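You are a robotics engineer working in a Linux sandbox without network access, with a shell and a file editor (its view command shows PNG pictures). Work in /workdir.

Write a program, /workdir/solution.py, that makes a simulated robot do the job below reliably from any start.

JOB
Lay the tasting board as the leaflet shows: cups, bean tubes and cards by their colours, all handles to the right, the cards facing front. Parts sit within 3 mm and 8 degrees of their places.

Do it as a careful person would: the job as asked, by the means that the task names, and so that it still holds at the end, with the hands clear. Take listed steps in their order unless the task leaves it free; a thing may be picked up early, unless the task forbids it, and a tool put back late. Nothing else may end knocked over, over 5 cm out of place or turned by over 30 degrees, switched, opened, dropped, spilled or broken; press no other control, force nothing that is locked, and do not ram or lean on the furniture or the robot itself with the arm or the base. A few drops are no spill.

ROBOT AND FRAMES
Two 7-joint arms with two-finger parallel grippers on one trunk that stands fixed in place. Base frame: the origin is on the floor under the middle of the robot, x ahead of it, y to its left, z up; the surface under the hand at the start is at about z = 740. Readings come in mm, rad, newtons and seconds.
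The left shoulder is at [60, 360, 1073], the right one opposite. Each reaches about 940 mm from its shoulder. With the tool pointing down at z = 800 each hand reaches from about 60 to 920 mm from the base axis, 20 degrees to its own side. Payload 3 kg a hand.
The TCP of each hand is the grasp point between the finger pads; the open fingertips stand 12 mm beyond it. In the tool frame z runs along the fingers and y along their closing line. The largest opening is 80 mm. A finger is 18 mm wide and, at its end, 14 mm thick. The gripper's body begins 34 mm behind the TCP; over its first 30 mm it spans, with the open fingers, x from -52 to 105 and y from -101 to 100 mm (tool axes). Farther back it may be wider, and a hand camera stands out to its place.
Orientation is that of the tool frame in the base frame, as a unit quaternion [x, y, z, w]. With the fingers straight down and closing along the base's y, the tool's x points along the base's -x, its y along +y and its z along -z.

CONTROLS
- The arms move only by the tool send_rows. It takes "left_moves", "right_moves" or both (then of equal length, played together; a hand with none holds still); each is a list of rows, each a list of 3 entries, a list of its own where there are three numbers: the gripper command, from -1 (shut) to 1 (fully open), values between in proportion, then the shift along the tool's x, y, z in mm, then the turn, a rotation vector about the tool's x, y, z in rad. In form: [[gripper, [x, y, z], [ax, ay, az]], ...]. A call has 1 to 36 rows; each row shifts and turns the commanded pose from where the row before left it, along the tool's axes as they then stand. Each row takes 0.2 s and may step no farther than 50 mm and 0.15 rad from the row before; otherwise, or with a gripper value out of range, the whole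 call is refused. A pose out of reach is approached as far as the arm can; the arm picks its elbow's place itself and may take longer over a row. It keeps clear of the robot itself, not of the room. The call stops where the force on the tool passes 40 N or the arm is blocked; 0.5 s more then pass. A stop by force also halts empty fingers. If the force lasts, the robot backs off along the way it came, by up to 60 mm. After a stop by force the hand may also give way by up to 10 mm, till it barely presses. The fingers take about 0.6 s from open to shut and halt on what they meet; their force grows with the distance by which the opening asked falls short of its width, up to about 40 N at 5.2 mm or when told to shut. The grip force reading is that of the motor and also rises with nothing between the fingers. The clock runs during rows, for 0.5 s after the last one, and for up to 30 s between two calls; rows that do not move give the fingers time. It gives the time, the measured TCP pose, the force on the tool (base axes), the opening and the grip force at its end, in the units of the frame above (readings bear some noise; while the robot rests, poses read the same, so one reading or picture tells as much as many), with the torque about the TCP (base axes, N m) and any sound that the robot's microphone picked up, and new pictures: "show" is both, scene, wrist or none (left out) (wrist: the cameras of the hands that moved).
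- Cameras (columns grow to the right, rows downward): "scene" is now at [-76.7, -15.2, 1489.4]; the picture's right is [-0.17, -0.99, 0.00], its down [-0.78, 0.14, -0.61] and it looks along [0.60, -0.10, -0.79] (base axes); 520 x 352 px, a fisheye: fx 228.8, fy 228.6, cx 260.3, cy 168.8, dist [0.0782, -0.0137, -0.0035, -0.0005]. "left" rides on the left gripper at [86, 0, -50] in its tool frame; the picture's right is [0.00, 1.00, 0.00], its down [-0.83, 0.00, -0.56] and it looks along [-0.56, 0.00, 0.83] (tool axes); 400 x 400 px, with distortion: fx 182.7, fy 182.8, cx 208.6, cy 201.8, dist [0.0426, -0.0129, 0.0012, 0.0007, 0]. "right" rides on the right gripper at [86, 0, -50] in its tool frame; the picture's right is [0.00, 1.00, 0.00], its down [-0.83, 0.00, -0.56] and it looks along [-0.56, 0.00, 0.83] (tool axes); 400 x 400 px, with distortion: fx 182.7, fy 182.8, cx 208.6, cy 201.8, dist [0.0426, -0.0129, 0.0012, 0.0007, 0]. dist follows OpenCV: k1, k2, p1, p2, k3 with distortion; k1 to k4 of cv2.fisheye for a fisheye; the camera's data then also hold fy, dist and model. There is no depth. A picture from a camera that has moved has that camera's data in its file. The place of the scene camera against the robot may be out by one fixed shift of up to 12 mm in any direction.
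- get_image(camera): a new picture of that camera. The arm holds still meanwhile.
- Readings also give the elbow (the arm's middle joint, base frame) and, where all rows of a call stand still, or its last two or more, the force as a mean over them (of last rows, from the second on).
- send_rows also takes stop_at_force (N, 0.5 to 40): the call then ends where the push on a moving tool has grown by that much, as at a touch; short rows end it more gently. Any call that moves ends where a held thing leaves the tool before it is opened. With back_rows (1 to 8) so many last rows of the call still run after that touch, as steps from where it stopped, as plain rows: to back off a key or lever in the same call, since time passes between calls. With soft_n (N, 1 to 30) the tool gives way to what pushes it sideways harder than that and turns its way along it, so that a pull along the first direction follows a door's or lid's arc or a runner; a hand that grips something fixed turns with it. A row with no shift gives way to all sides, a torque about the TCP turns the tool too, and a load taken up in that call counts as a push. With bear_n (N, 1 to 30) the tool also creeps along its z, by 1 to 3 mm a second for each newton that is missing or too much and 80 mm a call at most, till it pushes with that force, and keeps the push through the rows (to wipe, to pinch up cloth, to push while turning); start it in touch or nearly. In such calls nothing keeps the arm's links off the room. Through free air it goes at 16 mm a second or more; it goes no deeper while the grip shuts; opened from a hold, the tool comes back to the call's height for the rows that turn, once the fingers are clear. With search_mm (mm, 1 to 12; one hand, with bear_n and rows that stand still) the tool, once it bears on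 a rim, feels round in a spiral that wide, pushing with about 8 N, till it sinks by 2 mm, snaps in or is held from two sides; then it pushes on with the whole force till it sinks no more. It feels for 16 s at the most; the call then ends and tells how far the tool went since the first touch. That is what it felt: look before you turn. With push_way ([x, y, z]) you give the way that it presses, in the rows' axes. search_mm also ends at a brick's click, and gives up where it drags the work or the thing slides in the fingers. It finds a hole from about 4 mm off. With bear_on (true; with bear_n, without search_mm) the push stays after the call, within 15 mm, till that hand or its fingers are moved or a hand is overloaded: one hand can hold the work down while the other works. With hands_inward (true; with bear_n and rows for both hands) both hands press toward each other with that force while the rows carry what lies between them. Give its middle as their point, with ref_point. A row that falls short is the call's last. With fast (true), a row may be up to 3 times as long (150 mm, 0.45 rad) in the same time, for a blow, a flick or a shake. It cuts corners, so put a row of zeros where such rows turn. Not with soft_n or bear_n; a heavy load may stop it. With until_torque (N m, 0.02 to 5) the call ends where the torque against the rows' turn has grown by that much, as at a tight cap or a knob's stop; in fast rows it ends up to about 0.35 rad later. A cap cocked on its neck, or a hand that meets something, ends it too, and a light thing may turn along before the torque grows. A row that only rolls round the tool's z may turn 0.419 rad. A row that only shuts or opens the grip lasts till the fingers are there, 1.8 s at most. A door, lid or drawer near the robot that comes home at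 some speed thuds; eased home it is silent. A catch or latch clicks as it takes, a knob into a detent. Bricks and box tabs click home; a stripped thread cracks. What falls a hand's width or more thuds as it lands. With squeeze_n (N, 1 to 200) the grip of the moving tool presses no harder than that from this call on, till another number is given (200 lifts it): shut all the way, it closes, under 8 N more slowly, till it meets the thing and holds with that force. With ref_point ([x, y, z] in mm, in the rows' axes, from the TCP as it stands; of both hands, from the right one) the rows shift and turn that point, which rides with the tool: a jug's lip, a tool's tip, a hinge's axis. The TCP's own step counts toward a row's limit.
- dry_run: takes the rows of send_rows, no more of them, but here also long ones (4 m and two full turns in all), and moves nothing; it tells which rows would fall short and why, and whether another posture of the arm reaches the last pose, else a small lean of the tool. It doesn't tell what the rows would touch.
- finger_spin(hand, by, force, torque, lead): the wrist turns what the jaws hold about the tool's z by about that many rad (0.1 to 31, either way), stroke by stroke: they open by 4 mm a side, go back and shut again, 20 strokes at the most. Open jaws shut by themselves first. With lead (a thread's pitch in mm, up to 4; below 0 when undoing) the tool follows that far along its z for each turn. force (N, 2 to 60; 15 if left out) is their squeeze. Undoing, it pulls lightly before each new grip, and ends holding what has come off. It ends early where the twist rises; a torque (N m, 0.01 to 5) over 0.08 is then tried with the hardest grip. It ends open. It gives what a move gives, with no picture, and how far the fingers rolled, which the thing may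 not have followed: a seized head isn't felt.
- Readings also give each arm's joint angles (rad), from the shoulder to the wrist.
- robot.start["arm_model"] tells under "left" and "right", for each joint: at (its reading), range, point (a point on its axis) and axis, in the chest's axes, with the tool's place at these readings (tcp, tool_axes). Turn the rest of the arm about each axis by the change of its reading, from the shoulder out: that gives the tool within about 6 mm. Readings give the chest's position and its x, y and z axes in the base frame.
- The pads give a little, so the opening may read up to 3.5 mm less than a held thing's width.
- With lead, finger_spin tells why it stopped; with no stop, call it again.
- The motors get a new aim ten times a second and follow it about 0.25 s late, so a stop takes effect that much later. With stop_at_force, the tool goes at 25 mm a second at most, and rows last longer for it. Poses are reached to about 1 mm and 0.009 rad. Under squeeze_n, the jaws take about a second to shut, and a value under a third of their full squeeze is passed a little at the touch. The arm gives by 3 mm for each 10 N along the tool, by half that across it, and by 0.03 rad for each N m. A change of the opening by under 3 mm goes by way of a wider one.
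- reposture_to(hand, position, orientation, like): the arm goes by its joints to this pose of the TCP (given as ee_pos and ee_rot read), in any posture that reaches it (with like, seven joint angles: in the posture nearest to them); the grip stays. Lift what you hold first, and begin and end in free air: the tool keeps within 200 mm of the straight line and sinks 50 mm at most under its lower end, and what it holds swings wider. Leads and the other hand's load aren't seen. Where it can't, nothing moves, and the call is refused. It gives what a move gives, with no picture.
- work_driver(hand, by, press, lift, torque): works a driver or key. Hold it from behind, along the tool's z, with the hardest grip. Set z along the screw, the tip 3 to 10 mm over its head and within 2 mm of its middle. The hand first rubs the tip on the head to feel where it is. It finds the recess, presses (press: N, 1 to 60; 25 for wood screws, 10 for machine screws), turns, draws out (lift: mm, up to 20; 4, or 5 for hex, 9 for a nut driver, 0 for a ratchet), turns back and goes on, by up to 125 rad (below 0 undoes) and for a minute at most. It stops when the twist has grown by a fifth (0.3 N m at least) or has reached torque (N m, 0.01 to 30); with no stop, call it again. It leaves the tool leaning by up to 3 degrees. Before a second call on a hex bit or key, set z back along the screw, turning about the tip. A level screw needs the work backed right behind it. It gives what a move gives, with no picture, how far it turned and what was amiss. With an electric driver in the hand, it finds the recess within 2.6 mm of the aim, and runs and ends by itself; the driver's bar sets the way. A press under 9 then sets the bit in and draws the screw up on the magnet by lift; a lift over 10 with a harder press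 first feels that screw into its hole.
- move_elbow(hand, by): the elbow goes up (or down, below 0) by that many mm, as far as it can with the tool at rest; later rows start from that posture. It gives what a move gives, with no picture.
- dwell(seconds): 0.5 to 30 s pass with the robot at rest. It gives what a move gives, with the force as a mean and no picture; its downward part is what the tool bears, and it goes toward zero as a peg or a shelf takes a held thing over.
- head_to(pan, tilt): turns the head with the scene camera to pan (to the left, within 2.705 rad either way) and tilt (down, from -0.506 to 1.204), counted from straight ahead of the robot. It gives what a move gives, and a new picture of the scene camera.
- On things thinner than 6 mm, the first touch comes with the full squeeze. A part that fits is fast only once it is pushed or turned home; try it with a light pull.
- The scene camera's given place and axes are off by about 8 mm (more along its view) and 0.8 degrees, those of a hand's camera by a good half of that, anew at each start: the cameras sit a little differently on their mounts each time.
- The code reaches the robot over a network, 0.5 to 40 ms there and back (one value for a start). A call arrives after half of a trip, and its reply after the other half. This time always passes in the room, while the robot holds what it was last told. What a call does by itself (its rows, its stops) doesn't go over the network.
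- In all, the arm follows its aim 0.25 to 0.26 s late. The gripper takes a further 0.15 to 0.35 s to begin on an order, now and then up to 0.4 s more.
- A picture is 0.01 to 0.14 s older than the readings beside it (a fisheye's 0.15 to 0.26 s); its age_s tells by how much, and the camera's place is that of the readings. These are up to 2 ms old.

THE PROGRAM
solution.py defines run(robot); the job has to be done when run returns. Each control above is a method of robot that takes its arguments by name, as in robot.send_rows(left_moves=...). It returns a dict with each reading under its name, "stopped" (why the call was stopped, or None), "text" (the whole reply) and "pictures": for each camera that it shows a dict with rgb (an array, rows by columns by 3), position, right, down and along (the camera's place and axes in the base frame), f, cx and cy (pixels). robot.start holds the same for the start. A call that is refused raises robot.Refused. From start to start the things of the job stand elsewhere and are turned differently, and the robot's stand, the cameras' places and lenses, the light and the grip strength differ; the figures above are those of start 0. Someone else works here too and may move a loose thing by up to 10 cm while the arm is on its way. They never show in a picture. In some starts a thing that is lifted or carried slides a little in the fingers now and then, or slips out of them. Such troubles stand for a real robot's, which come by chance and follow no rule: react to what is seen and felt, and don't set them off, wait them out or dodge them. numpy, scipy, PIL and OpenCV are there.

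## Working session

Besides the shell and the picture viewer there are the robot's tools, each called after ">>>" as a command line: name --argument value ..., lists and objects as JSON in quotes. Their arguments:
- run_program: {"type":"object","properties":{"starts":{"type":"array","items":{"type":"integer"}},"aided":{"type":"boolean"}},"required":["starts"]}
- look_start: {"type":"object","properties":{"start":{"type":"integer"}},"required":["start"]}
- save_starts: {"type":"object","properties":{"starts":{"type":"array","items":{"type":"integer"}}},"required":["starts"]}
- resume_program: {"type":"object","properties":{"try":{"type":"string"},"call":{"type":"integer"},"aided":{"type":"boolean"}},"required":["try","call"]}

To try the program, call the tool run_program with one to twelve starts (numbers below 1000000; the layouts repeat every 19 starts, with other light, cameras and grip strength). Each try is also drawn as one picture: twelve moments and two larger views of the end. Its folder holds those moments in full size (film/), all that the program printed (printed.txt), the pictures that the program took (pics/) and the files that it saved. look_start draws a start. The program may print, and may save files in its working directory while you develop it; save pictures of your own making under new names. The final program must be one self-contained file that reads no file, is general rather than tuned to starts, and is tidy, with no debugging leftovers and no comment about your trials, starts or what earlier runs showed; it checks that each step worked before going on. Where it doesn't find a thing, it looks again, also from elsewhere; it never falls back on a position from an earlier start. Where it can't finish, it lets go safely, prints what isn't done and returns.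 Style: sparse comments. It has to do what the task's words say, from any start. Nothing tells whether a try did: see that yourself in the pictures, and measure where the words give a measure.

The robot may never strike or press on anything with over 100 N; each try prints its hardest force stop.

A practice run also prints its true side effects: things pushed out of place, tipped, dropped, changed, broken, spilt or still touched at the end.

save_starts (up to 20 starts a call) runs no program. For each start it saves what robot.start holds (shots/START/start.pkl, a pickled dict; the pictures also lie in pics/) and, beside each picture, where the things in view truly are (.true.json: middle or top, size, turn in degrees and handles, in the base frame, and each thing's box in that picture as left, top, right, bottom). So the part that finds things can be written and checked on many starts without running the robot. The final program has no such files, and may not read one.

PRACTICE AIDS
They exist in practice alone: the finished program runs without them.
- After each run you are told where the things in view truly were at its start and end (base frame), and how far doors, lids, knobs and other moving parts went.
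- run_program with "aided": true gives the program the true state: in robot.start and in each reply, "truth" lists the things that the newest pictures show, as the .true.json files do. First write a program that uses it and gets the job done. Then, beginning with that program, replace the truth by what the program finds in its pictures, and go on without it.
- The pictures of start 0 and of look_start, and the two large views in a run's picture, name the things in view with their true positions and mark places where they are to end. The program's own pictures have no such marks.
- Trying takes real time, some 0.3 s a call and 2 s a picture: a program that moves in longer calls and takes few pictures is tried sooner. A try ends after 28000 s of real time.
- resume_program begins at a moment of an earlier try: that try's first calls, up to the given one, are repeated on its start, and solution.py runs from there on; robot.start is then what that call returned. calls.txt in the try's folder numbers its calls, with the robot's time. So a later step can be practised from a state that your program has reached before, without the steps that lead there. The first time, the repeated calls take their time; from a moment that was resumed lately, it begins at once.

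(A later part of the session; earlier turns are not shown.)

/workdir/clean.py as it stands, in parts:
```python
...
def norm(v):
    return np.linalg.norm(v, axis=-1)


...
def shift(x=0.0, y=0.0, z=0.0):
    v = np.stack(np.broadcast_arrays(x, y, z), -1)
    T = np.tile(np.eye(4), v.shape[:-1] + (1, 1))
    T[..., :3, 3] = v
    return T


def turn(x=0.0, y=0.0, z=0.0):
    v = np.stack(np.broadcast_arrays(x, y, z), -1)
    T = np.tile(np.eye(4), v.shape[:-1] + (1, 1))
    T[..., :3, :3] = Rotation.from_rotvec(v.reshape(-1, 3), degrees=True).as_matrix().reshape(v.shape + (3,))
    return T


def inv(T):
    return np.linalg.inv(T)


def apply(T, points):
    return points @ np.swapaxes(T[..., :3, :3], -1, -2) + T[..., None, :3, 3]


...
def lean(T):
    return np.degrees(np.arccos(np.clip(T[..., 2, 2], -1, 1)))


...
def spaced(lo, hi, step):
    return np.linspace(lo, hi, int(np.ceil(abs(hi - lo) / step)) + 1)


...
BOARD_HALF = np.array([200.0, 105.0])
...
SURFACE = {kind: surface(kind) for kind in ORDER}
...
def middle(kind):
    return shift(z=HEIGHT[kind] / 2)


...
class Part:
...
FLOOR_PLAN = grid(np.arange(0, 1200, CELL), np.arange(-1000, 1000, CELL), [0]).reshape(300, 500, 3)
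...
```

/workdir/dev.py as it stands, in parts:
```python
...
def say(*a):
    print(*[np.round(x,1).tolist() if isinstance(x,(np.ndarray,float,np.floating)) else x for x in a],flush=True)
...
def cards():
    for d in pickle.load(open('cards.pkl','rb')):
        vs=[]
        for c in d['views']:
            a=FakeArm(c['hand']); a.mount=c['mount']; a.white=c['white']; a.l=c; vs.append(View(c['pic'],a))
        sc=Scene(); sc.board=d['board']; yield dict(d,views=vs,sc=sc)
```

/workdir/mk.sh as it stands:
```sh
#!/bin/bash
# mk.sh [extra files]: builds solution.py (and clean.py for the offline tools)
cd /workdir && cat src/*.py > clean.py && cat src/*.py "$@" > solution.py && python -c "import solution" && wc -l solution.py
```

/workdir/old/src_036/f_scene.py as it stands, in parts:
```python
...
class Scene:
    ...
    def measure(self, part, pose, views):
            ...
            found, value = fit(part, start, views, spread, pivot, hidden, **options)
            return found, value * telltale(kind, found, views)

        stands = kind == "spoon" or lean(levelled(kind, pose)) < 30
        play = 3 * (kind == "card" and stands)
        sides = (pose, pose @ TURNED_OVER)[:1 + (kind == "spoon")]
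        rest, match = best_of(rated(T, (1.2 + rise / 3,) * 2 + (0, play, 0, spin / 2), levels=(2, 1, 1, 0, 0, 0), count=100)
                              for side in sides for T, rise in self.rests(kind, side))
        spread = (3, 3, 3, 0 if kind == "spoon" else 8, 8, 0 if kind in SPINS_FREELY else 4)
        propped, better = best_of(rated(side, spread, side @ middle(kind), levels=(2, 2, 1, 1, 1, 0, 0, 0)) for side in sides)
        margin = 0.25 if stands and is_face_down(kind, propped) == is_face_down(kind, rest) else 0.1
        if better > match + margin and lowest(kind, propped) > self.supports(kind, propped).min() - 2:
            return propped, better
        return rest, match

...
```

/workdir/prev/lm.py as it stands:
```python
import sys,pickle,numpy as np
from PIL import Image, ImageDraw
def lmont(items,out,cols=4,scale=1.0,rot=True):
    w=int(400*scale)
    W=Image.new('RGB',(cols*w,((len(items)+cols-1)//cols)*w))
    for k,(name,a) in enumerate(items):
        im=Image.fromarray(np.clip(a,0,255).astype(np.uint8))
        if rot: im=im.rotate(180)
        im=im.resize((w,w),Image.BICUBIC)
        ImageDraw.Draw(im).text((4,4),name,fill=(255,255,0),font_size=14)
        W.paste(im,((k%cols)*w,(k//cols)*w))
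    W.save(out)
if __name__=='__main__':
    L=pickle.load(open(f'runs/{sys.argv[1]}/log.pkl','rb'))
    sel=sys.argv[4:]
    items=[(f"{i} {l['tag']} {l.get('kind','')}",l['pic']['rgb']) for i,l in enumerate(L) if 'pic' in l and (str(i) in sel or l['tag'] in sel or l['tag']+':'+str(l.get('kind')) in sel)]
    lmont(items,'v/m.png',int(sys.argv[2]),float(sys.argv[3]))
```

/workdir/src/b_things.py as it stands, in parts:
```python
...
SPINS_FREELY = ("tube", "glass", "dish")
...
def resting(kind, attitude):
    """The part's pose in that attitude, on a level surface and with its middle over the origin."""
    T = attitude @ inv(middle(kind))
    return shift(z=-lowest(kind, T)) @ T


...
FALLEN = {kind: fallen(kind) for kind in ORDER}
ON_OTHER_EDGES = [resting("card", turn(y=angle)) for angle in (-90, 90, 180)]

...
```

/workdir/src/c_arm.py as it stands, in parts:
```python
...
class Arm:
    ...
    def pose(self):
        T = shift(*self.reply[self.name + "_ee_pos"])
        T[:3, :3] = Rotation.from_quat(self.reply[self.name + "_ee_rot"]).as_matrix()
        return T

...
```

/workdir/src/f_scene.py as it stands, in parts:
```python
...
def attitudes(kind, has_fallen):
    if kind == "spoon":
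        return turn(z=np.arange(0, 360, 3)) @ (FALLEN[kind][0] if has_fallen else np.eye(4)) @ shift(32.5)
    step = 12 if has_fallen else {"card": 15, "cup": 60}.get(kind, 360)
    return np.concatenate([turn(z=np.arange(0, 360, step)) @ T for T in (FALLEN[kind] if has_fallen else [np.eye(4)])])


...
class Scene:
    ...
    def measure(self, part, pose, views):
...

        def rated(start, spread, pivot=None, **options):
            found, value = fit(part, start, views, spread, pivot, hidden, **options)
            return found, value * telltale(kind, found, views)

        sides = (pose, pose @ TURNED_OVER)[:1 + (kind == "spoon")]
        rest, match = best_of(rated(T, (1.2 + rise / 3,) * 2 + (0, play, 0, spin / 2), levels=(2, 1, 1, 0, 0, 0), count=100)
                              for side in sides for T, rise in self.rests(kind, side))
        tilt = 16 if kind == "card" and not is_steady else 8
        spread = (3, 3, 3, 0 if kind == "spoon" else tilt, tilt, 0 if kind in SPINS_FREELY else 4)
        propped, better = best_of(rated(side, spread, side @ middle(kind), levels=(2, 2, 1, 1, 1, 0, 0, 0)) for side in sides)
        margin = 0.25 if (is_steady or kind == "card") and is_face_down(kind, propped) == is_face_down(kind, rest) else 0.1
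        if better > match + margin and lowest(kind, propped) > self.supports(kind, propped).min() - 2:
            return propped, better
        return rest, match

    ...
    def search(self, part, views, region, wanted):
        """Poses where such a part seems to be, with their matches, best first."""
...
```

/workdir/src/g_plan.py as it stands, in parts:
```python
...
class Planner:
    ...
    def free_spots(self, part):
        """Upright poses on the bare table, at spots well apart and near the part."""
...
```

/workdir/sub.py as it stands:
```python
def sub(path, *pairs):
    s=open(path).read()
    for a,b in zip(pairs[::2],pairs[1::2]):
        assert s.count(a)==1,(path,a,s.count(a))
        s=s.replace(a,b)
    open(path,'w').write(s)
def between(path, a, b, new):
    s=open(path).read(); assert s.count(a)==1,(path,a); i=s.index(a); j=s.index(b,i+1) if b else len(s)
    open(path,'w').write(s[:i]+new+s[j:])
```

```bash
cd /workdir && cat dev.py && cat t_cs.py && cat exp/drop2.py && cat exp/hooks.py && cat t_p.py && cat sub.py && df -h . | tail -1
```

```text
import pickle,time,sys,glob
import numpy as np
from lm import lmont
import clean as S
from clean import *
class FakeArm(Arm):
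    def __init__(s,name):
        s.name=name; s.side=1 if name=='left' else -1; s.mount=np.eye(4); s.l=None; s.white=0; s.shoulder=np.array([60,360.*s.side,1073.]); s.home=tool_pose((340,400*s.side,1330)); s.aim=s.home; s.opening=80
    def pose(s): return s.l['tool']
    def width(s): return s.l['width']
    def can_reach(s,*t): return True
def truth_parts(truth):
    out=[]
    for t in truth or []:
        w=t['name'].split(); kind={'pot':'dish'}.get(w[-1],w[-1])
        if kind not in HEIGHT: continue
        T=shift(*t['centre'])@turn(z=t['yaw'])@shift(-9.5 if kind=='cup' else 0,0,-HEIGHT[kind]/2)
        p=Part(kind,w[0] if w[0] in COLUMNS else None,T); p.tilt=t['tilt']; out.append(p)
    return out
def load(run):
    L=pickle.load(open(f'runs/{run}/log.pkl','rb'))
    arms={n:FakeArm(n) for n in('left','right')}
    b=[l for l in L if l['tag']=='board'][0]
    for n in arms: arms[n].mount=b['mounts'][n]
    for l in L:
        if 'pic' in l:
            a=arms[l['hand']]; a.l=l; l['view']=View(l['pic'],a)
    base=[l for l in L if l['tag'] in('cal','survey')]
    board=b['board']
    if run<'013': board,q=fit_board([l['view'] for l in base],board,list(arms.values()),reaches=(3,2))
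    for n,a in arms.items(): a.white=colour_cast([l['view'] for l in L if l['tag']=='cal' and l['hand']==n],board)
    parts=[]
    for l in base:
        for n in truth_parts(l['truth']):
            if not any(o.kind==n.kind and gap(o.pose,n.pose)<5 for o in parts): parts.append(n)
    return L,arms,board,[l['view'] for l in base],parts
def say(*a):
    print(*[np.round(x,1).tolist() if isinstance(x,(np.ndarray,float,np.floating)) else x for x in a],flush=True)
OLD=['009_start0','011_start1','011_start2','011_start5','011_start13']
NEW=['013_start%d'%k for k in (3,4,6,7,8,9,10,12,15,17)]
def show(v,E,pose,size=400,pad=1.25):
    M=inv(v.camera)@pose; eye=-M[:3,:3].T@M[:3,3]
    l,r=((E[:,k:k+3]*(eye-E[:,:3])).sum(1)>0 for k in(6,9)); e=E[(l^r)|(l&(E[:,12]==1))|(E[:,12]==2)]
    a,b=(v.project(apply(pose,e[:,:3]+s*e[:,3:6])) for s in(-.2,.2)); ok=(np.abs(a-200)<230).all(1); a,b=a[ok],b[ok]
    c=(a.min(0)+a.max(0))/2; k=size/(np.ptp(a,axis=0).max()*pad+6)
    im=cv2.warpAffine(v.rgb,np.array([[k,0,size/2-k*c[0]],[0,k,size/2-k*c[1]]]),(size,size),flags=cv2.INTER_CUBIC); im=np.clip(im*220/np.percentile(im,98),0,255).astype(np.uint8)
    for p,q in zip(a,b): cv2.line(im,*[tuple((((x-c)*k+size/2)*16).astype(int).tolist()) for x in(p,q)],(255,0,255),1,cv2.LINE_AA,4)
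    return im
def hload(run):
    L=pickle.load(open(f'runs/{run}/log.pkl','rb'))
    arms={n:FakeArm(n) for n in('left','right')}
    b=[l for l in L if l['tag']=='board'][0]
    for n in arms: arms[n].mount=b['mounts'][n]; arms[n].white=b['white'][n]
    class Lz(dict):
        def __missing__(l,k):
            a=arms[l['hand']]; a.l=l; l['view']=View(l['pic'],a); return l['view']
    L=[Lz(l) for l in L]
    sc=Scene(); sc.board=b['board']
    for l in L:
        if l['tag']=='map': sc.fixtures,sc.inside,sc.bare,sc.open=l['maps']; sc.inside=sc.inside.astype(float); sc.ends=l.get('ends',sc.ends)
    return L,arms,sc
def tr(l,word):
    return [(t['name'],t['centre'],t['yaw'],t['tilt']) for t in l['truth'] or [] if word in t['name']]
def close(path='close.pkl'):
    C=pickle.load(open(path,'rb'))
    class Lz(dict):
        def __missing__(c,k):
            a=FakeArm(c['hand']); a.mount=c['mount']; a.white=c['white']; a.l=c; return View(c['pic'],a)
    return [Lz(c) for c in C]
def spoons():
    for d in pickle.load(open('spoons.pkl','rb')):
        vs=[]
        for c in d['views']:
            a=FakeArm(c['hand']); a.mount=c['mount']; a.white=c['white']; a.l=c; vs.append(View(c['pic'],a))
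        t=d['t']; yield dict(d,views=vs,T=shift(*t[1])@turn(z=t[2])@shift(z=-2.6),down=t[3]>90)
def cards():
    for d in pickle.load(open('cards.pkl','rb')):
        vs=[]
        for c in d['views']:
            a=FakeArm(c['hand']); a.mount=c['mount']; a.white=c['white']; a.l=c; vs.append(View(c['pic'],a))
        sc=Scene(); sc.board=d['board']; yield dict(d,views=vs,sc=sc)
# collects review groups that show a card not in its holder: cards.pkl
from dev import *
out=[]
for run in sys.argv[1:]:
    L,arms,sc=hload(run); i=0; seen=set()
    while i<len(L)-6:
        if all(L[k]['tag']=='look_round' for k in range(i,i+5)):
            for word in COLUMNS:
                t=[x for k in range(i,i+5) for x in tr(L[k],word+' origin')]
                if not t: continue
                c=np.array(t[0][1]); key=(word,tuple((c//4).tolist()),t[0][2]//8)
                cam=np.mean([L[k]['tool'][:2,3] for k in range(i,i+5)],0)
                if key in seen or (t[0][3]<8 and abs(c[2]-779)<1.1) or norm(cam-c[:2])>70: continue
                seen.add(key); T=[p[2] for p in L[i]['parts'] if p[:2]==('card',word)][0]
                out.append(dict(run=run,i=i,word=word,t=t[0][1:],T=T,board=L[i]['board'],views=[dict(hand=L[k]['hand'],mount=arms[L[k]['hand']].mount,white=arms[L[k]['hand']].white,pic=L[k]['pic'],tool=L[k]['tool'],width=L[k]['width']) for k in range(i,i+5)]))
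            i+=5
        else: i+=1
pickle.dump(out,open('cards.pkl','wb')); print(len(out))

# cards only: each is dropped once, tilted at random
RNG=[]; DROPS=[]
_travel=Job.travel
def travel(self,arm,goal):
    if not RNG: RNG.append(np.random.default_rng(int(abs(arm.pose()[:3,3].sum())*1000)+SEED))
    rng=RNG[0]
    if arm.load is None or str(arm.load) in DROPS: return _travel(self,arm,goal)
    self.make_room(arm); arm.raise_elbow(); rows=sum(self.planner.route(arm,goal),[]); k=int(rng.integers(len(rows)//4,len(rows)))
    rows=rows[:k+1]; arm.run(rows); DROPS.append(str(arm.load))
    arm.move(shift(z=15)@arm.aim@turn(rng.normal(0,5),rng.uniform(-14,14)),step=10)
    note('!!DROP',str(arm.load),len(LOG),(arm.pose()@arm.held)[:3,3])
    arm.opening=min(arm.width()+8,80); arm.follow([arm.aim]*5); arm.set_fingers(0); raise Trouble('dropped')
Job.travel=travel
SEED=0
def mischief(self): self.places=self.places[:3]
_wrap(Job,'review',lambda r,s,self,c: note('REVIEWED',[(t['name'],t['centre'],t['yaw'],t['tilt']) for t in LOG[-1]['truth'] or [] if norm(np.array(t['centre'])-c)<130 and t['tilt']>8]))


# ======== development hooks
import pickle, time, sys, traceback
LOG = []; TXT = open('trace.txt', 'w'); T0 = time.time(); JOB = []; COUNT = []; LIMIT = 6000
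def note(*a):
    TXT.write(' '.join(str(np.round(x, 1).tolist() if isinstance(x, (np.ndarray, float, np.floating)) else x) for x in a) + '\n'); TXT.flush()
def print(*a):
    note('!!', *a); COUNT.append(1)
    if len(COUNT) > 30 or time.time() - T0 > LIMIT: raise SystemError('dev guard')
    if len(COUNT) < 4 or str(a[0])[:3] in ('The', 'Not', 'Gav'): sys.stdout.write(' '.join(map(str, a))[:110] + '\n')
def _look(self):
    r = self.robot.get_image(camera=self.name); f = sys._getframe(1); tag = f.f_code.co_name
    if tag in ('sight', 'pictures'):
        f = f.f_back; tag = f.f_code.co_name
    LOG.append(dict(tag=tag, hand=self.name, pic=r['pictures'][self.name], truth=r.get('truth'), tool=self.pose(), width=self.width(), held=self.held, load=self.load and (self.load.kind, self.load.colour),
                    parts=[(p.kind, p.colour, p.pose) for p in JOB[0].scene.parts], board=JOB[0].scene.board, clock=self.reply['clock']))
    return View(r['pictures'][self.name], self)
Arm.look = _look
def _wrap(owner, name, after=None, before=None):
    old = getattr(owner, name) if owner else globals()[name]
    def new(*a, **k):
        state = before(*a, **k) if before else None
        r = old(*a, **k)
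        if after: after(r, state, *a, **k)
        return r
    setattr(owner, name, new) if owner else globals().__setitem__(name, new)
def _fit(r, _, part, pose, views, *a, **k):
    if sys._getframe(2).f_code.co_name == 'sight': note('   sight', len(LOG) - 1, str(part), 'm', int(r[1] * 100), 'd', np.array(deviation(part.kind, r[0], pose)))
    FITS.append(r[1])
FITS = []
_wrap(None, 'fit', _fit)
_wrap(Job, '__init__', lambda r, s, self, robot: JOB.append(self))
_wrap(Job, 'find_board', lambda r, s, self: (LOG.append(dict(tag='board', board=self.scene.board, mounts={a.name: a.mount for a in self.arms}, white={a.name: a.white for a in self.arms})), note('board', self.scene.board[:3, 3], heading(self.scene.board))))
_wrap(Scene, 'map_table', lambda r, s, self, v, l: LOG.append(dict(tag='map', maps=(self.fixtures, self.inside.astype(np.float16), self.bare, self.open), ends=self.ends)))
_wrap(Scene, 'search', lambda r, t, self, part, *a: note('  search', str(part), [(int(m * 100), *T[:3, 3].round().astype(int).tolist(), int(lean(T))) for T, m in r], int(time.time() - t), 's'), lambda *a: time.time())
_wrap(Scene, 'measure', lambda r, s, self, part, pose, views: sys._getframe(2).f_code.co_name == 'take_stock' and note('  measure', len(LOG) - 1, str(part), int(r[1] * 100), r[0][:3, 3], 'd', np.array(deviation(part.kind, r[0], pose))))
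_wrap(Job, 'dig_out', None, lambda self, part: note('== DIG', str(part), [str(o) for o in self.planner.blockers(part)]))
_wrap(Job, 'feasible', lambda p, t, self, part, propose: p and note('== plan', p.arm.robot.n, str(part), p.arm.name, 'contact', p.grasp.contact, 'tilt', 180 - lean(part.pose @ p.grasp.tool), 180 - lean(p.goal @ p.grasp.tool), 'cost', p.cost, 'seat' if min(gap(p.goal, self.scene.seat(part.kind, c)) for c in COLUMNS) < 8 else 'HALT', p.rest[:3, 3], lean(p.rest), 'shun', sum(map(len, self.planner.shunned.values())), 'took', time.time() - t, 'real', int(time.time() - T0)), lambda *a: time.time())
def _load(r, _, part, held, view, downs):
    note('   load', len(LOG) - 1, 'm', [int(m * 100) for m in FITS], 'd', (r - held)[:3, 3], norm(rotvec(inv(held) @ r)), 'w', view.width)
_wrap(None, 'fit_load', _load, lambda *a: FITS.clear())
_wrap(None, 'fit_board', lambda r, s, views, board, *a, **k: note('   board fit', len(views), int(r[1] * 100), (r[0] - board)[:2, 3]))
_wrap(Arm, 'feel_down', lambda r, s, self, h, **k: note('   down', self.pose()[2, 3] - h, (self.pose() - sys._getframe(2).f_locals.get('tool', self.pose()))[:2, 3], 'stop' if r else ''))
def _elbow(r, clock, self):
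    if self.reply['clock'] != clock: note('   elbow', self.name, np.array(self.reply[self.name + '_elbow']), (self.pose() - self.aim)[:3, 3])
_wrap(Arm, 'raise_elbow', _elbow, lambda self: self.reply['clock'])
def _ran(r, s, self, poses):
    if gap(self.pose(), self.aim) > 2.5: note('   off', self.name, (self.pose() - self.aim)[:3, 3], rotvec(self.pose() @ inv(self.aim)))
_wrap(Arm, 'run', _ran)
_wrap(Job, 'slide', None, lambda self, part, seat: note('== nudge', str(part), part.pose[:3, 3], (inv(seat) @ part.pose)[:3, 3], heading(inv(seat) @ part.pose)))
ELB = []
class Spy:
    def __init__(s, robot): s.r = robot; s.n = 0; s.so = None
    def __getattr__(s, name):
        f = getattr(s.r, name)
        if name in ('start', 'Refused'): return f
        def g(**k):
            r = f(**k); s.n += 1
            if name == 'send_rows':
                a = 'left' if 'left_moves' in k else 'right'; e = np.array(r[a + '_elbow']); arm = JOB[0].arms[a == 'right']; T = shift(*r[a + '_ee_pos']); T[:3, :3] = Rotation.from_quat(r[a + '_ee_rot']).as_matrix()
                ELB.append((s.n, a, len(k[a + '_moves']), arm.load is not None, arm.pose(), T, np.array(arm.reply[a + '_elbow']), e, arm.reply[a + '_joint angles'], r[a + '_joint angles']))
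                if abs(e[1]) > 520 and len(k[a + '_moves']) > 6 or 'blocked' in (r['stopped'] or '') or 'out of reach' in r['text']: note('!!ELBOW', s.n, a, e, T[:3, 3], arm.twist(T), r[a + '_joint angles'], r['stopped'], 'out of reach' in r['text'])
            lines = r.get('text', '').split('\n'); so = [t for t in lines if t.startswith('stops so far')]
            if so and so != s.so:
                s.so = so; note('!!FORCE', s.n, name, sys._getframe(2).f_code.co_name, sys._getframe(3).f_code.co_name, so, r.get('stopped'), [(r[a + '_ee_pos'], r[a + '_force']) for a in SIDE])
            return r
        return g
_run = run
def run(robot):
    LOG.append(dict(tag='start', truth=robot.start.get('truth')))
    try: _run(Spy(robot))
    except SystemError: sys.stdout.write('dev guard')
    except Exception: note(traceback.format_exc()); raise
    finally:
        import resource; note('real', int(time.time() - T0), 'rss', resource.getrusage(resource.RUSAGE_SELF).ru_maxrss // 1024, len(LOG)); pickle.dump(LOG, open('log.pkl', 'wb')); pickle.dump(ELB, open('elb.pkl', 'wb'))
# offline planner test: t_p.py run kind n  -> random fallen poses, follows the chain of plans
from dev import *
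run,kind,n=sys.argv[1],sys.argv[2],int(sys.argv[3]); rng=np.random.default_rng(int(sys.argv[4]) if len(sys.argv)>4 else 0)
L,arms,sc=hload(run); l=[l for l in L if l['tag']=='take'][0]; sc.board=l['board']
for p,(k,c,T) in zip(sc.parts,l['parts']): p.pose=T
for k in ORDER[:ORDER.index(kind)]:
    for p,c in zip([p for p in sc.parts if p.kind==k],['blue'] if k=='dish' else COLUMNS): sc.vacate(k,p.pose); p.pose=sc.seat(k,c)
pl=Planner(sc,list(arms.values())); group=[p for p in sc.parts if p.kind==kind]; origins=[p.pose for p in group]; H=list(sc.holders)
ATT=FALLEN[kind] if len(sys.argv)<6 else ON_OTHER_EDGES+[np.eye(4)]
for it in range(n):
    j=rng.integers(len(group)); sc.holders=list(H); cols=['blue'] if kind=='dish' else list(COLUMNS)
    for i,(p,c) in enumerate(zip(group,cols)):
        p.pose=sc.seat(kind,c) if i<j else origins[i]
        if i<=j: sc.vacate(kind,origins[i])
    part=group[j]; seat=sc.seat(kind,cols[j]); others=cKDTree(sc.obstacles(without=part))
    while True:
        xy=origins[j][:2,3]+(seat-origins[j])[:2,3]*rng.random()+rng.normal(0,35,2); c=np.r_[xy,0]
        T=shift(*xy)@turn(z=rng.random()*360)@ATT[rng.integers(len(ATT))]
        pts=apply(T,SURFACE[kind]); g=pts[:,2]-sc.table-pl.headroom(pts); T=shift(z=sc.table+g.max())@T
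        if g.min()==g.max() and sc.inside[cells(c)]>25 and others.query(apply(T,SURFACE[kind]))[0].min()>3: break
    if len(sys.argv)>5 and it%3==0: T=seat@turn(z=180*(it%2))@ON_OTHER_EDGES[2]
    if len(sys.argv)>5 and it%3==1:
        k=rng.choice([0,0,2,1,3]); T=sc.board@turn(z=90*k)@shift(rng.uniform(-.8,.8)*BOARD_HALF[k%2],BOARD_HALF[1-k%2]+16,-8)@turn(x=-29)@turn(z=90*rng.integers(4))@turn(x=rng.choice([-90,90]))@inv(middle('card'))
    part.pose=T; out=[f'L{lean(T):.0f}']; t=time.time()
    for step in range(6):
        p=pl.plan(part,seat,True)
        if p is None:
            g=pl.open_ground(part)
            if g is not None: out.append(f'slide{gap(g,part.pose):.0f}'); part.pose=g; continue
            sc.holders=[]; b=pl.blockers(part); out.append('dig'+str([str(o) for o in b])); keep=[o.pose for o in b]; ok=True
            for o in b+[part]:
                a=pl.aside(o)
                if a is None: ok=False; break
                o.pose=a.rest
            for o,T_ in zip(b,keep): o.pose=T_
            if not ok: out.append('NONE'); break
            continue
        done=gap(p.rest,seat)<1 and lean(p.rest)<10
        out.append(f"{p.arm.name[0]}{p.cost:.0f}:{180-lean(part.pose@p.grasp.tool):.0f}>{180-lean(p.goal@p.grasp.tool):.0f}"+('' if done else f" lean{lean(p.rest):.0f}@{p.rest[:2,3].round().astype(int).tolist()}"))
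        part.pose=p.rest
        if done: break
    print(j,T[:3,3].round().astype(int).tolist(),*out,f'{time.time()-t:.0f}s',flush=True)
import resource; print('rss',resource.getrusage(resource.RUSAGE_SELF).ru_maxrss//1024)
def sub(path, *pairs):
    s=open(path).read()
    for a,b in zip(pairs[::2],pairs[1::2]):
        assert s.count(a)==1,(path,a,s.count(a))
        s=s.replace(a,b)
    open(path,'w').write(s)
def between(path, a, b, new):
    s=open(path).read(); assert s.count(a)==1,(path,a); i=s.index(a); j=s.index(b,i+1) if b else len(s)
    open(path,'w').write(s[:i]+new+s[j:])
/dev/vda        252G  9.2G   72G  12% /
```

```bash
cd /workdir && export OMP_NUM_THREADS=1 && ./mk.sh && cp -r src old/src_037b && cat > t_a.py <<'E'
from dev import *
for d in cards():
    c,yaw,tilt=d['t']; sc=d['sc']; part=Part('card',d['word']); vs=d['views']
    if abs(c[2]-765)<1.1 or abs(c[2]-749)<1.1 or c[2]>770 and tilt<10: continue
    part.last_seen=np.zeros((1,3)); sc.open[:]=True; sc.bare[:]=True; t=time.time()
    f=sc.search(part,vs,norm(FLOOR_PLAN[...,:2]-c[:2])<60,1)
    say(d['run'],d['i'],d['word'],d['t'],(apply(inv(sc.board),np.array([c]))[0]).round(),[(int(m*100),((T@middle('card'))[:3,3]-c).round().tolist(),int(lean(T)),int(np.degrees(np.arccos(-T[2,1])))) for T,m in f[:1]],int(time.time()-t))
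E
python t_a.py
```

```text
1916 solution.py
037_start70 5 red ([430.0, -31.0, 759.0], 59.0, 108) [-135.0, 119.0, -5.0] [(80, [1.0, 1.0, -5.0], 107, 18)] 2
037_start70 47 blue ([401.0, 164.0, 756.0], 98.0, 119) [62.0, 122.0, -8.0] [(95, [2.0, 1.0, -5.0], 111, 21)] 3
037_start72 128 blue ([529.0, -23.0, 781.0], -81.0, 180) [80.0, 82.0, 18.0] [(85, [-0.0, 0.0, -1.0], 0, 89)] 1
037_start74 37 green ([661.0, -268.0, 747.0], -114.0, 94) [243.0, 29.0, -17.0] [(149, [-0.0, -1.0, 2.0], 89, 180)] 2
037_start74 91 green ([695.0, 6.0, 781.0], -86.0, 180) [-28.0, 82.0, 17.0] [(143, [-0.0, -0.0, 0.0], 0, 89)] 1
037_start74 106 green ([696.0, 6.0, 781.0], 94.0, 180) [-28.0, 83.0, 17.0] [(118, [-0.0, 0.0, 0.0], 179, 90)] 1
037_start76 33 green ([716.0, -160.0, 756.0], -89.0, 119) [110.0, 122.0, -8.0] [(42, [6.0, 0.0, -7.0], 89, 0)] 2
037_start76 103 blue ([675.0, -131.0, 781.0], -89.0, 180) [80.0, 82.0, 17.0] [(134, [0.0, 1.0, -0.0], 0, 90)] 1
037_start76 112 blue ([675.0, -130.0, 781.0], 90.0, 180) [79.0, 82.0, 17.0] [(110, [0.0, -0.0, -0.0], 179, 89)] 1
037_start76 130 red ([671.0, 85.0, 781.0], -89.0, 180) [-136.0, 81.0, 17.0] [(92, [0.0, 0.0, -0.0], 0, 90)] 1
037_start76 139 red ([671.0, 85.0, 781.0], 91.0, 180) [-136.0, 81.0, 17.0] [(77, [1.0, 1.0, -0.0], 179, 90)] 2
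037_start79 33 green ([711.0, 35.0, 756.0], -93.0, 118) [71.0, 122.0, -8.0] [(44, [8.0, 0.0, -7.0], 89, 0)] 3
037_start84 62 green ([616.0, -214.0, 756.0], 180.0, 90) [158.0, 121.0, -8.0] [(54, [-2.0, 0.0, -15.0], 89, 180)] 3
037_start84 97 blue ([575.0, -135.0, 781.0], -90.0, 180) [79.0, 80.0, 17.0] [(97, [1.0, -1.0, 0.0], 1, 88)] 1
037_start84 106 blue ([576.0, -136.0, 781.0], 90.0, 180) [80.0, 81.0, 17.0] [(102, [1.0, -0.0, 0.0], 178, 91)] 1
037_start85 110 green ([562.0, 22.0, 781.0], -90.0, 180) [-29.0, 80.0, 17.0] [(93, [2.0, -0.0, 0.0], 0, 89)] 1
037_start85 119 green ([563.0, 20.0, 781.0], 90.0, 180) [-27.0, 81.0, 17.0] [(98, [1.0, 1.0, 0.0], 178, 91)] 1
036_start69 51 green ([637.0, -170.0, 770.0], 3.0, 90) [185.0, 107.0, 6.0] [(112, [-0.0, -0.0, 0.0], 89, 90)] 2
036_start69 65 green ([592.0, 40.0, 785.0], 21.0, 90) [-28.0, 83.0, 21.0] [(100, [-1.0, 0.0, 1.0], 90, 88)] 1
036_start69 165 green ([594.0, 45.0, 787.0], -66.0, 74) [-33.0, 86.0, 23.0] [] 2
036_start84 297 blue ([576.0, -135.0, 781.0], -90.0, 180) [79.0, 81.0, 17.0] [(106, [1.0, -1.0, 0.0], 0, 90)] 1
036_start84 358 blue ([575.0, -135.0, 781.0], 90.0, 177) [79.0, 80.0, 17.0] [(85, [1.0, -0.0, 0.0], 175, 94)] 0
036_start84 430 blue ([576.0, -137.0, 781.0], -90.0, 180) [81.0, 81.0, 17.0] [(105, [1.0, 0.0, 0.0], 0, 90)] 1
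036_start74 47 red ([647.0, -269.0, 747.0], -178.0, 79) [243.0, 15.0, -17.0] [(151, [-0.0, 0.0, 1.0], 78, 11)] 4
036_start79 150 blue ([595.0, -34.0, 774.0], -122.0, 99) [145.0, 10.0, 10.0] [(133, [0.0, 1.0, 2.0], 82, 165)] 3
036_start79 172 blue ([596.0, -35.0, 773.0], -126.0, 97) [146.0, 11.0, 9.0] [(138, [1.0, 1.0, 3.0], 84, 166)] 3
036_start79 260 blue ([602.0, -40.0, 771.0], -130.0, 95) [151.0, 17.0, 7.0] [(145, [1.0, 1.0, 2.0], 85, 171)] 3
036_start79 282 blue ([606.0, -43.0, 769.0], -131.0, 94) [154.0, 21.0, 5.0] [(149, [1.0, 1.0, 2.0], 88, 175)] 3
036_start79 427 blue ([700.0, -45.0, 760.0], -124.0, 68) [152.0, 115.0, -4.0] [(42, [3.0, 3.0, -11.0], 89, 179)] 3
```

```bash
cd /workdir && export OMP_NUM_THREADS=1 && cat > e1.py <<'E'
from sub import *
sub('src/f_scene.py',
'''    return np.concatenate([turn(z=np.arange(0, 360, step)) @ T for T in (FALLEN[kind] if has_fallen else [np.eye(4)])])
''','''    poses = FALLEN[kind] + LEANING_CARD * (kind == "card") if has_fallen else [np.eye(4)]
    return np.concatenate([turn(z=np.arange(0, 360, step)) @ T for T in poses])
''',
'''        tilt = 16 if kind == "card" and not is_steady else 8
        spread = (3, 3, 3, 0 if kind == "spoon" else tilt, tilt, 0 if kind in SPINS_FREELY else 4)
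''','''        spread = (3, 3, 3, 0 if kind == "spoon" else 8, 8, 0 if kind in SPINS_FREELY else 4)
''')
sub('src/b_things.py',
'''ON_OTHER_EDGES = [''','''LEANING_CARD = [resting("card", turn(x=26) @ turn(z=spin) @ T) for spin in range(0, 360, 90) for T in FALLEN["card"]]
ON_OTHER_EDGES = [''')
E
python e1.py && ./mk.sh && python t_a.py | grep -v ", 180) "
```

```text
1917 solution.py
037_start70 5 red ([430.0, -31.0, 759.0], 59.0, 108) [-135.0, 119.0, -5.0] [(137, [0.0, 0.0, 0.0], 108, 24)] 5
037_start70 47 blue ([401.0, 164.0, 756.0], 98.0, 119) [62.0, 122.0, -8.0] [(162, [0.0, 1.0, 0.0], 120, 30)] 5/workdir/t_a.py:7: RuntimeWarning: invalid value encountered in arccos
  say(d['run'],d['i'],d['word'],d['t'],(apply(inv(sc.board),np.array([c]))[0]).round(),[(int(m*100),((T@middle('card'))[:3,3]-c).round().tolist(),int(lean(T)),int(np.degrees(np.arccos(-T[2,1])))) for T,m in f[:1]],int(time.time()-t))
Traceback (most recent call last):
  File "/workdir/t_a.py", line 7, in <module>
    say(d['run'],d['i'],d['word'],d['t'],(apply(inv(sc.board),np.array([c]))[0]).round(),[(int(m*100),((T@middle('card'))[:3,3]-c).round().tolist(),int(lean(T)),int(np.degrees(np.arccos(-T[2,1])))) for T,m in f[:1]],int(time.time()-t))
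                                                                                                                                                                 ~~~^^^^^^^^^^^^^^^^^^^^^^^^^^^^^^^^
ValueError: cannot convert float NaN to integer
```

```bash
cd /workdir && export OMP_NUM_THREADS=1 && sed -i 's/np.arccos(-T\[2,1\])/np.arccos(np.clip(-T[2,1],-1,1))/' t_a.py && python t_a.py | grep -v ", 180) "
```

```text
037_start70 5 red ([430.0, -31.0, 759.0], 59.0, 108) [-135.0, 119.0, -5.0] [(137, [0.0, 0.0, 0.0], 108, 24)] 5
037_start70 47 blue ([401.0, 164.0, 756.0], 98.0, 119) [62.0, 122.0, -8.0] [(162, [0.0, 1.0, 0.0], 120, 30)] 6
037_start74 37 green ([661.0, -268.0, 747.0], -114.0, 94) [243.0, 29.0, -17.0] [(149, [-0.0, -1.0, 2.0], 90, 180)] 5
037_start76 33 green ([716.0, -160.0, 756.0], -89.0, 119) [110.0, 122.0, -8.0] [(147, [-0.0, -0.0, 1.0], 119, 29)] 5
037_start79 33 green ([711.0, 35.0, 756.0], -93.0, 118) [71.0, 122.0, -8.0] [(149, [1.0, 1.0, 1.0], 118, 28)] 5
037_start84 62 green ([616.0, -214.0, 756.0], 180.0, 90) [158.0, 121.0, -8.0] [(165, [1.0, -1.0, -0.0], 90, 150)] 5
036_start69 51 green ([637.0, -170.0, 770.0], 3.0, 90) [185.0, 107.0, 6.0] [(112, [-0.0, -0.0, 0.0], 89, 90)] 1
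036_start69 65 green ([592.0, 40.0, 785.0], 21.0, 90) [-28.0, 83.0, 21.0] [(100, [-1.0, 0.0, 1.0], 90, 88)] 1
036_start69 165 green ([594.0, 45.0, 787.0], -66.0, 74) [-33.0, 86.0, 23.0] [] 2
036_start84 358 blue ([575.0, -135.0, 781.0], 90.0, 177) [79.0, 80.0, 17.0] [(85, [1.0, -0.0, 0.0], 175, 94)] 0
036_start74 47 red ([647.0, -269.0, 747.0], -178.0, 79) [243.0, 15.0, -17.0] [(151, [-0.0, 0.0, 1.0], 78, 11)] 6
036_start79 150 blue ([595.0, -34.0, 774.0], -122.0, 99) [145.0, 10.0, 10.0] [(134, [0.0, 1.0, 2.0], 81, 162)] 5
036_start79 172 blue ([596.0, -35.0, 773.0], -126.0, 97) [146.0, 11.0, 9.0] [(136, [1.0, 1.0, 2.0], 83, 162)] 5
036_start79 260 blue ([602.0, -40.0, 771.0], -130.0, 95) [151.0, 17.0, 7.0] [(145, [1.0, 1.0, 2.0], 85, 171)] 5
036_start79 282 blue ([606.0, -43.0, 769.0], -131.0, 94) [154.0, 21.0, 5.0] [(149, [1.0, 1.0, 2.0], 88, 175)] 5
036_start79 427 blue ([700.0, -45.0, 760.0], -124.0, 68) [152.0, 115.0, -4.0] [(160, [1.0, 1.0, -1.0], 112, 153)] 5
```

```bash
cd /workdir && export OMP_NUM_THREADS=1 && ls runs | tail -30 | tr '\n' ' ' && (timeout 500 python t_p.py 036_start76 card 12 0 e > o1.txt & timeout 500 python t_p.py 036_start74 card 12 1 e > o2.txt; wait; cat o1.txt o2.txt)
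```

```text
032_start41 032_start43 032_start44 032_start49 033_start45 033_start46 033_start47 033_start48 033_start50 033_start52 035_start54 035_start56 035_start58 035_start59 036_start69 036_start70 036_start72 036_start74 036_start76 036_start79 036_start84 036_start85 037_start69 037_start70 037_start72 037_start74 037_start76 037_start79 037_start84 037_start85 2 [675, -131, 812] L180 r7:40>50 lean90@[659, -212] r8:30>60 1s
0 [578, 164, 756] L90 dig['glass'] l4:55>35 1s
1 [658, -20, 764] L0 r0:0>0 0s
2 [675, -131, 812] L180 dig[] NONE 0s
1 [711, 93, 756] L90 l4:14>15 lean90@[525, 67] l4:0>0 lean90@[526, -13] l4:55>35 0s
2 [494, -288, 748] L0 r2:15>15 0s
2 [675, -131, 812] L180 r7:40>50 lean90@[659, -212] r8:30>60 1s
2 [571, -268, 756] L90 r4:14>15 lean90@[528, -212] l5:55>35 0s
1 [672, -143, 794] L90 r5:45>45 lean90@[529, -213] r4:0>0 lean90@[659, -212] r8:30>60 1s
2 [675, -131, 812] L180 dig[] NONE 0s
2 [714, -85, 756] L90 r4:14>15 lean90@[527, -92] l4:55>35 0s
2 [625, -201, 764] L0 r0:0>0 0s
rss 393
1 [695, 6, 812] L180 l6:40>50 lean90@[546, 7] r4:0>0 lean90@[552, -73] l4:55>35 1s
2 [593, -246, 756] L90 r5:29>0 lean90@[594, -191] r11:30>60 0s
0 [628, 18, 794] L90 r5:45>45 lean90@[594, -191] r4:0>0 lean90@[555, -113] l5:55>35 1s
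1 [695, 6, 812] L180 dig[] NONE 0s
2 [516, 46, 771] L119 l6:1>30 lean90@[544, 47] r4:0>0 lean90@[552, -73] l4:55>35 0s
1 [709, -126, 764] L0 r1:0>0 0s
1 [695, 6, 812] L180 l6:40>50 lean90@[546, 7] r4:0>0 lean90@[552, -73] l4:55>35 1s
2 [584, -247, 756] L90 r5:29>0 lean90@[594, -191] r11:30>60 0s
0 [618, 89, 794] L90 l5:55>35 lean90@[675, 56] l4:0>0 lean90@[668, 137] l10:30>60 1s
1 [695, 6, 812] L180 dig[] NONE 0s
0 [513, 181, 756] L90 r9:1>30 lean90@[678, 16] l4:0>0 lean90@[668, 137] l10:30>60 0s
1 [719, -335, 778] L90 r6:60>30 lean90@[627, -189] r8:30>60 1s
rss 212
```

```bash
cd /workdir && export OMP_NUM_THREADS=1 && cat > e1.py <<'E'
from sub import *
between('src/g_plan.py','''            upright = (seat @ turn(z=180))[None]''','''        upright = self.free_spots(part)''',
'''            sides = np.array([self.scene.board @ turn(z=90 * k) @ shift(along, BOARD_HALF[1 - k % 2] - 8) for k in range(4)
                              for along in spaced(-1, 1, 0.25 + 0.25 * (k % 2)) * (BOARD_HALF[k % 2] - 40)])
            sides = sides[cKDTree(others).query(apply(sides @ FALLEN[kind][0], SURFACE[kind]))[0].min(1) > 8]
            faces = [(1, turn(z=180) @ FALLEN[kind][1]), (-1, FALLEN[kind][0])]
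            lying = [(sides @ T, shift(y=up * fall)) for fall in (0, 7, 14) for up, T in faces if up * part.pose[2, 1] > -0.5]
            return [((seat @ turn(z=180))[None], release)] + lying * bool(lean(part.pose) > 45)
''')
E
python e1.py && ./mk.sh && (timeout 500 python t_p.py 036_start76 card 12 0 e > o1.txt & timeout 500 python t_p.py 036_start74 card 12 1 e > o2.txt; wait; cat o1.txt o2.txt)
```

```text
1916 solution.py
2 [675, -131, 812] L180 r7:40>50 lean90@[659, -212] r8:30>60 1s
0 [578, 164, 756] L90 dig['glass'] l4:55>35 1s
1 [658, -20, 764] L0 r0:0>0 0s
2 [675, -131, 812] L180 r7:40>50 lean90@[659, -212] r8:30>60 1s
1 [711, 93, 756] L90 l4:14>15 lean90@[525, 67] l4:0>0 lean90@[526, -13] l4:55>35 0s
2 [494, -288, 748] L0 r2:15>15 0s
2 [675, -131, 812] L180 r7:40>50 lean90@[659, -212] r8:30>60 1s
2 [571, -268, 756] L90 r4:14>15 lean90@[528, -212] l5:55>35 0s
1 [672, -143, 794] L90 r5:45>45 lean90@[529, -213] r4:0>0 lean90@[659, -212] r8:30>60 1s
2 [675, -131, 812] L180 r7:40>50 lean90@[659, -212] r8:30>60 1s
2 [714, -85, 756] L90 r4:14>15 lean90@[527, -92] l4:55>35 0s
2 [625, -201, 764] L0 r0:0>0 0s
rss 394
1 [695, 6, 812] L180 l6:40>50 lean90@[546, 7] r4:0>0 lean90@[552, -73] l4:55>35 1s
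2 [593, -246, 756] L90 r5:29>0 lean90@[594, -191] r11:30>60 0s
0 [628, 18, 794] L90 r5:45>45 lean90@[555, -113] l5:55>35 1s
1 [695, 6, 812] L180 l6:40>50 lean90@[546, 7] r4:0>0 lean90@[552, -73] l4:55>35 1s
2 [516, 46, 771] L119 l6:1>30 lean90@[544, 47] r4:0>0 lean90@[552, -73] l4:55>35 0s
1 [709, -126, 764] L0 r1:0>0 0s
1 [695, 6, 812] L180 l6:40>50 lean90@[546, 7] r4:0>0 lean90@[552, -73] l4:55>35 1s
2 [584, -247, 756] L90 r5:29>0 lean90@[594, -191] r11:30>60 0s
0 [618, 89, 794] L90 l4:50>40 lean90@[604, 132] r5:0>0 lean90@[552, -73] l5:55>35 2s
1 [695, 6, 812] L180 l6:40>50 lean90@[546, 7] r4:0>0 lean90@[552, -73] l4:55>35 1s
0 [513, 181, 756] L90 r9:1>30 lean90@[678, 16] l4:0>0 lean90@[668, 137] l10:30>60 0s
1 [719, -335, 778] L90 r6:60>30 lean90@[627, -189] r8:30>60 1s
rss 213
```

```bash
cd /workdir && export OMP_NUM_THREADS=1 && cat pre.py && cat tf.sh && python pre.py 036_start69,036_start70,036_start72,036_start74,036_start76,036_start79,036_start84,036_start85 exp/drop2.py
```

```text
# pre.py run,run,... [extra.py]: builds a dev solution that skips the survey, using the logged one of the same start
import sys,pickle,zlib,base64,subprocess,numpy as np
K={}
for run in sys.argv[1].split(','):
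    L=pickle.load(open(f'runs/{run}/log.pkl','rb'))
    b=[l for l in L if l['tag']=='board'][0]; m=[l for l in L if l['tag']=='map'][0]; l=[l for l in L if l['tag']=='take'][0]
    K[run]=(b,m,l['parts'],l['board'],[t['centre'] for t in L[0]['truth']][:4])
blob=base64.b85encode(zlib.compress(pickle.dumps(K))).decode()
open('exp/_pre.py','w').write(f'''
import zlib,base64
def _survey(self):
    K=pickle.loads(zlib.decompress(base64.b85decode({blob!r})))
    now=np.array([t['centre'] for t in LOG[0]['truth']][:4])
    self.source=min(K,key=lambda k:np.abs(np.array(K[k][4])-now).sum()); b,m,parts,board,_=K[self.source]
    LOG.extend([b,m]); sc=self.scene; sc.board=board; sc.fixtures,sc.inside,sc.bare,sc.open=m['maps']; sc.inside=sc.inside.astype(float); sc.ends=m['ends']
    for a in self.arms: a.mount=b['mounts'][a.name]; a.white=b['white'][a.name]
    for p,(k,c,T) in zip(sc.parts,parts): p.pose=T
    if hasattr(sc,'note_holders'): sc.note_holders()
    mischief(self)
def mischief(self): pass
Job.survey=_survey
''')
subprocess.run(['./mk.sh','exp/hooks.py','exp/_pre.py']+sys.argv[2:])
#!/bin/bash
# compact trace
grep -E "^(!!|== |REVIEWED \[\(|TOPP|real|  search)" $1/trace.txt | grep -vE "ELBOW|hand holds nothing$|^!! dropped" | sed -E 's/ origin| tasting//g; s/\.0([], )])/\1/g; s/ shun.*//; s/contact //; s/may not be where it should be/?/' | cut -c1-${2:-130} | uniq
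2022 solution.py
```

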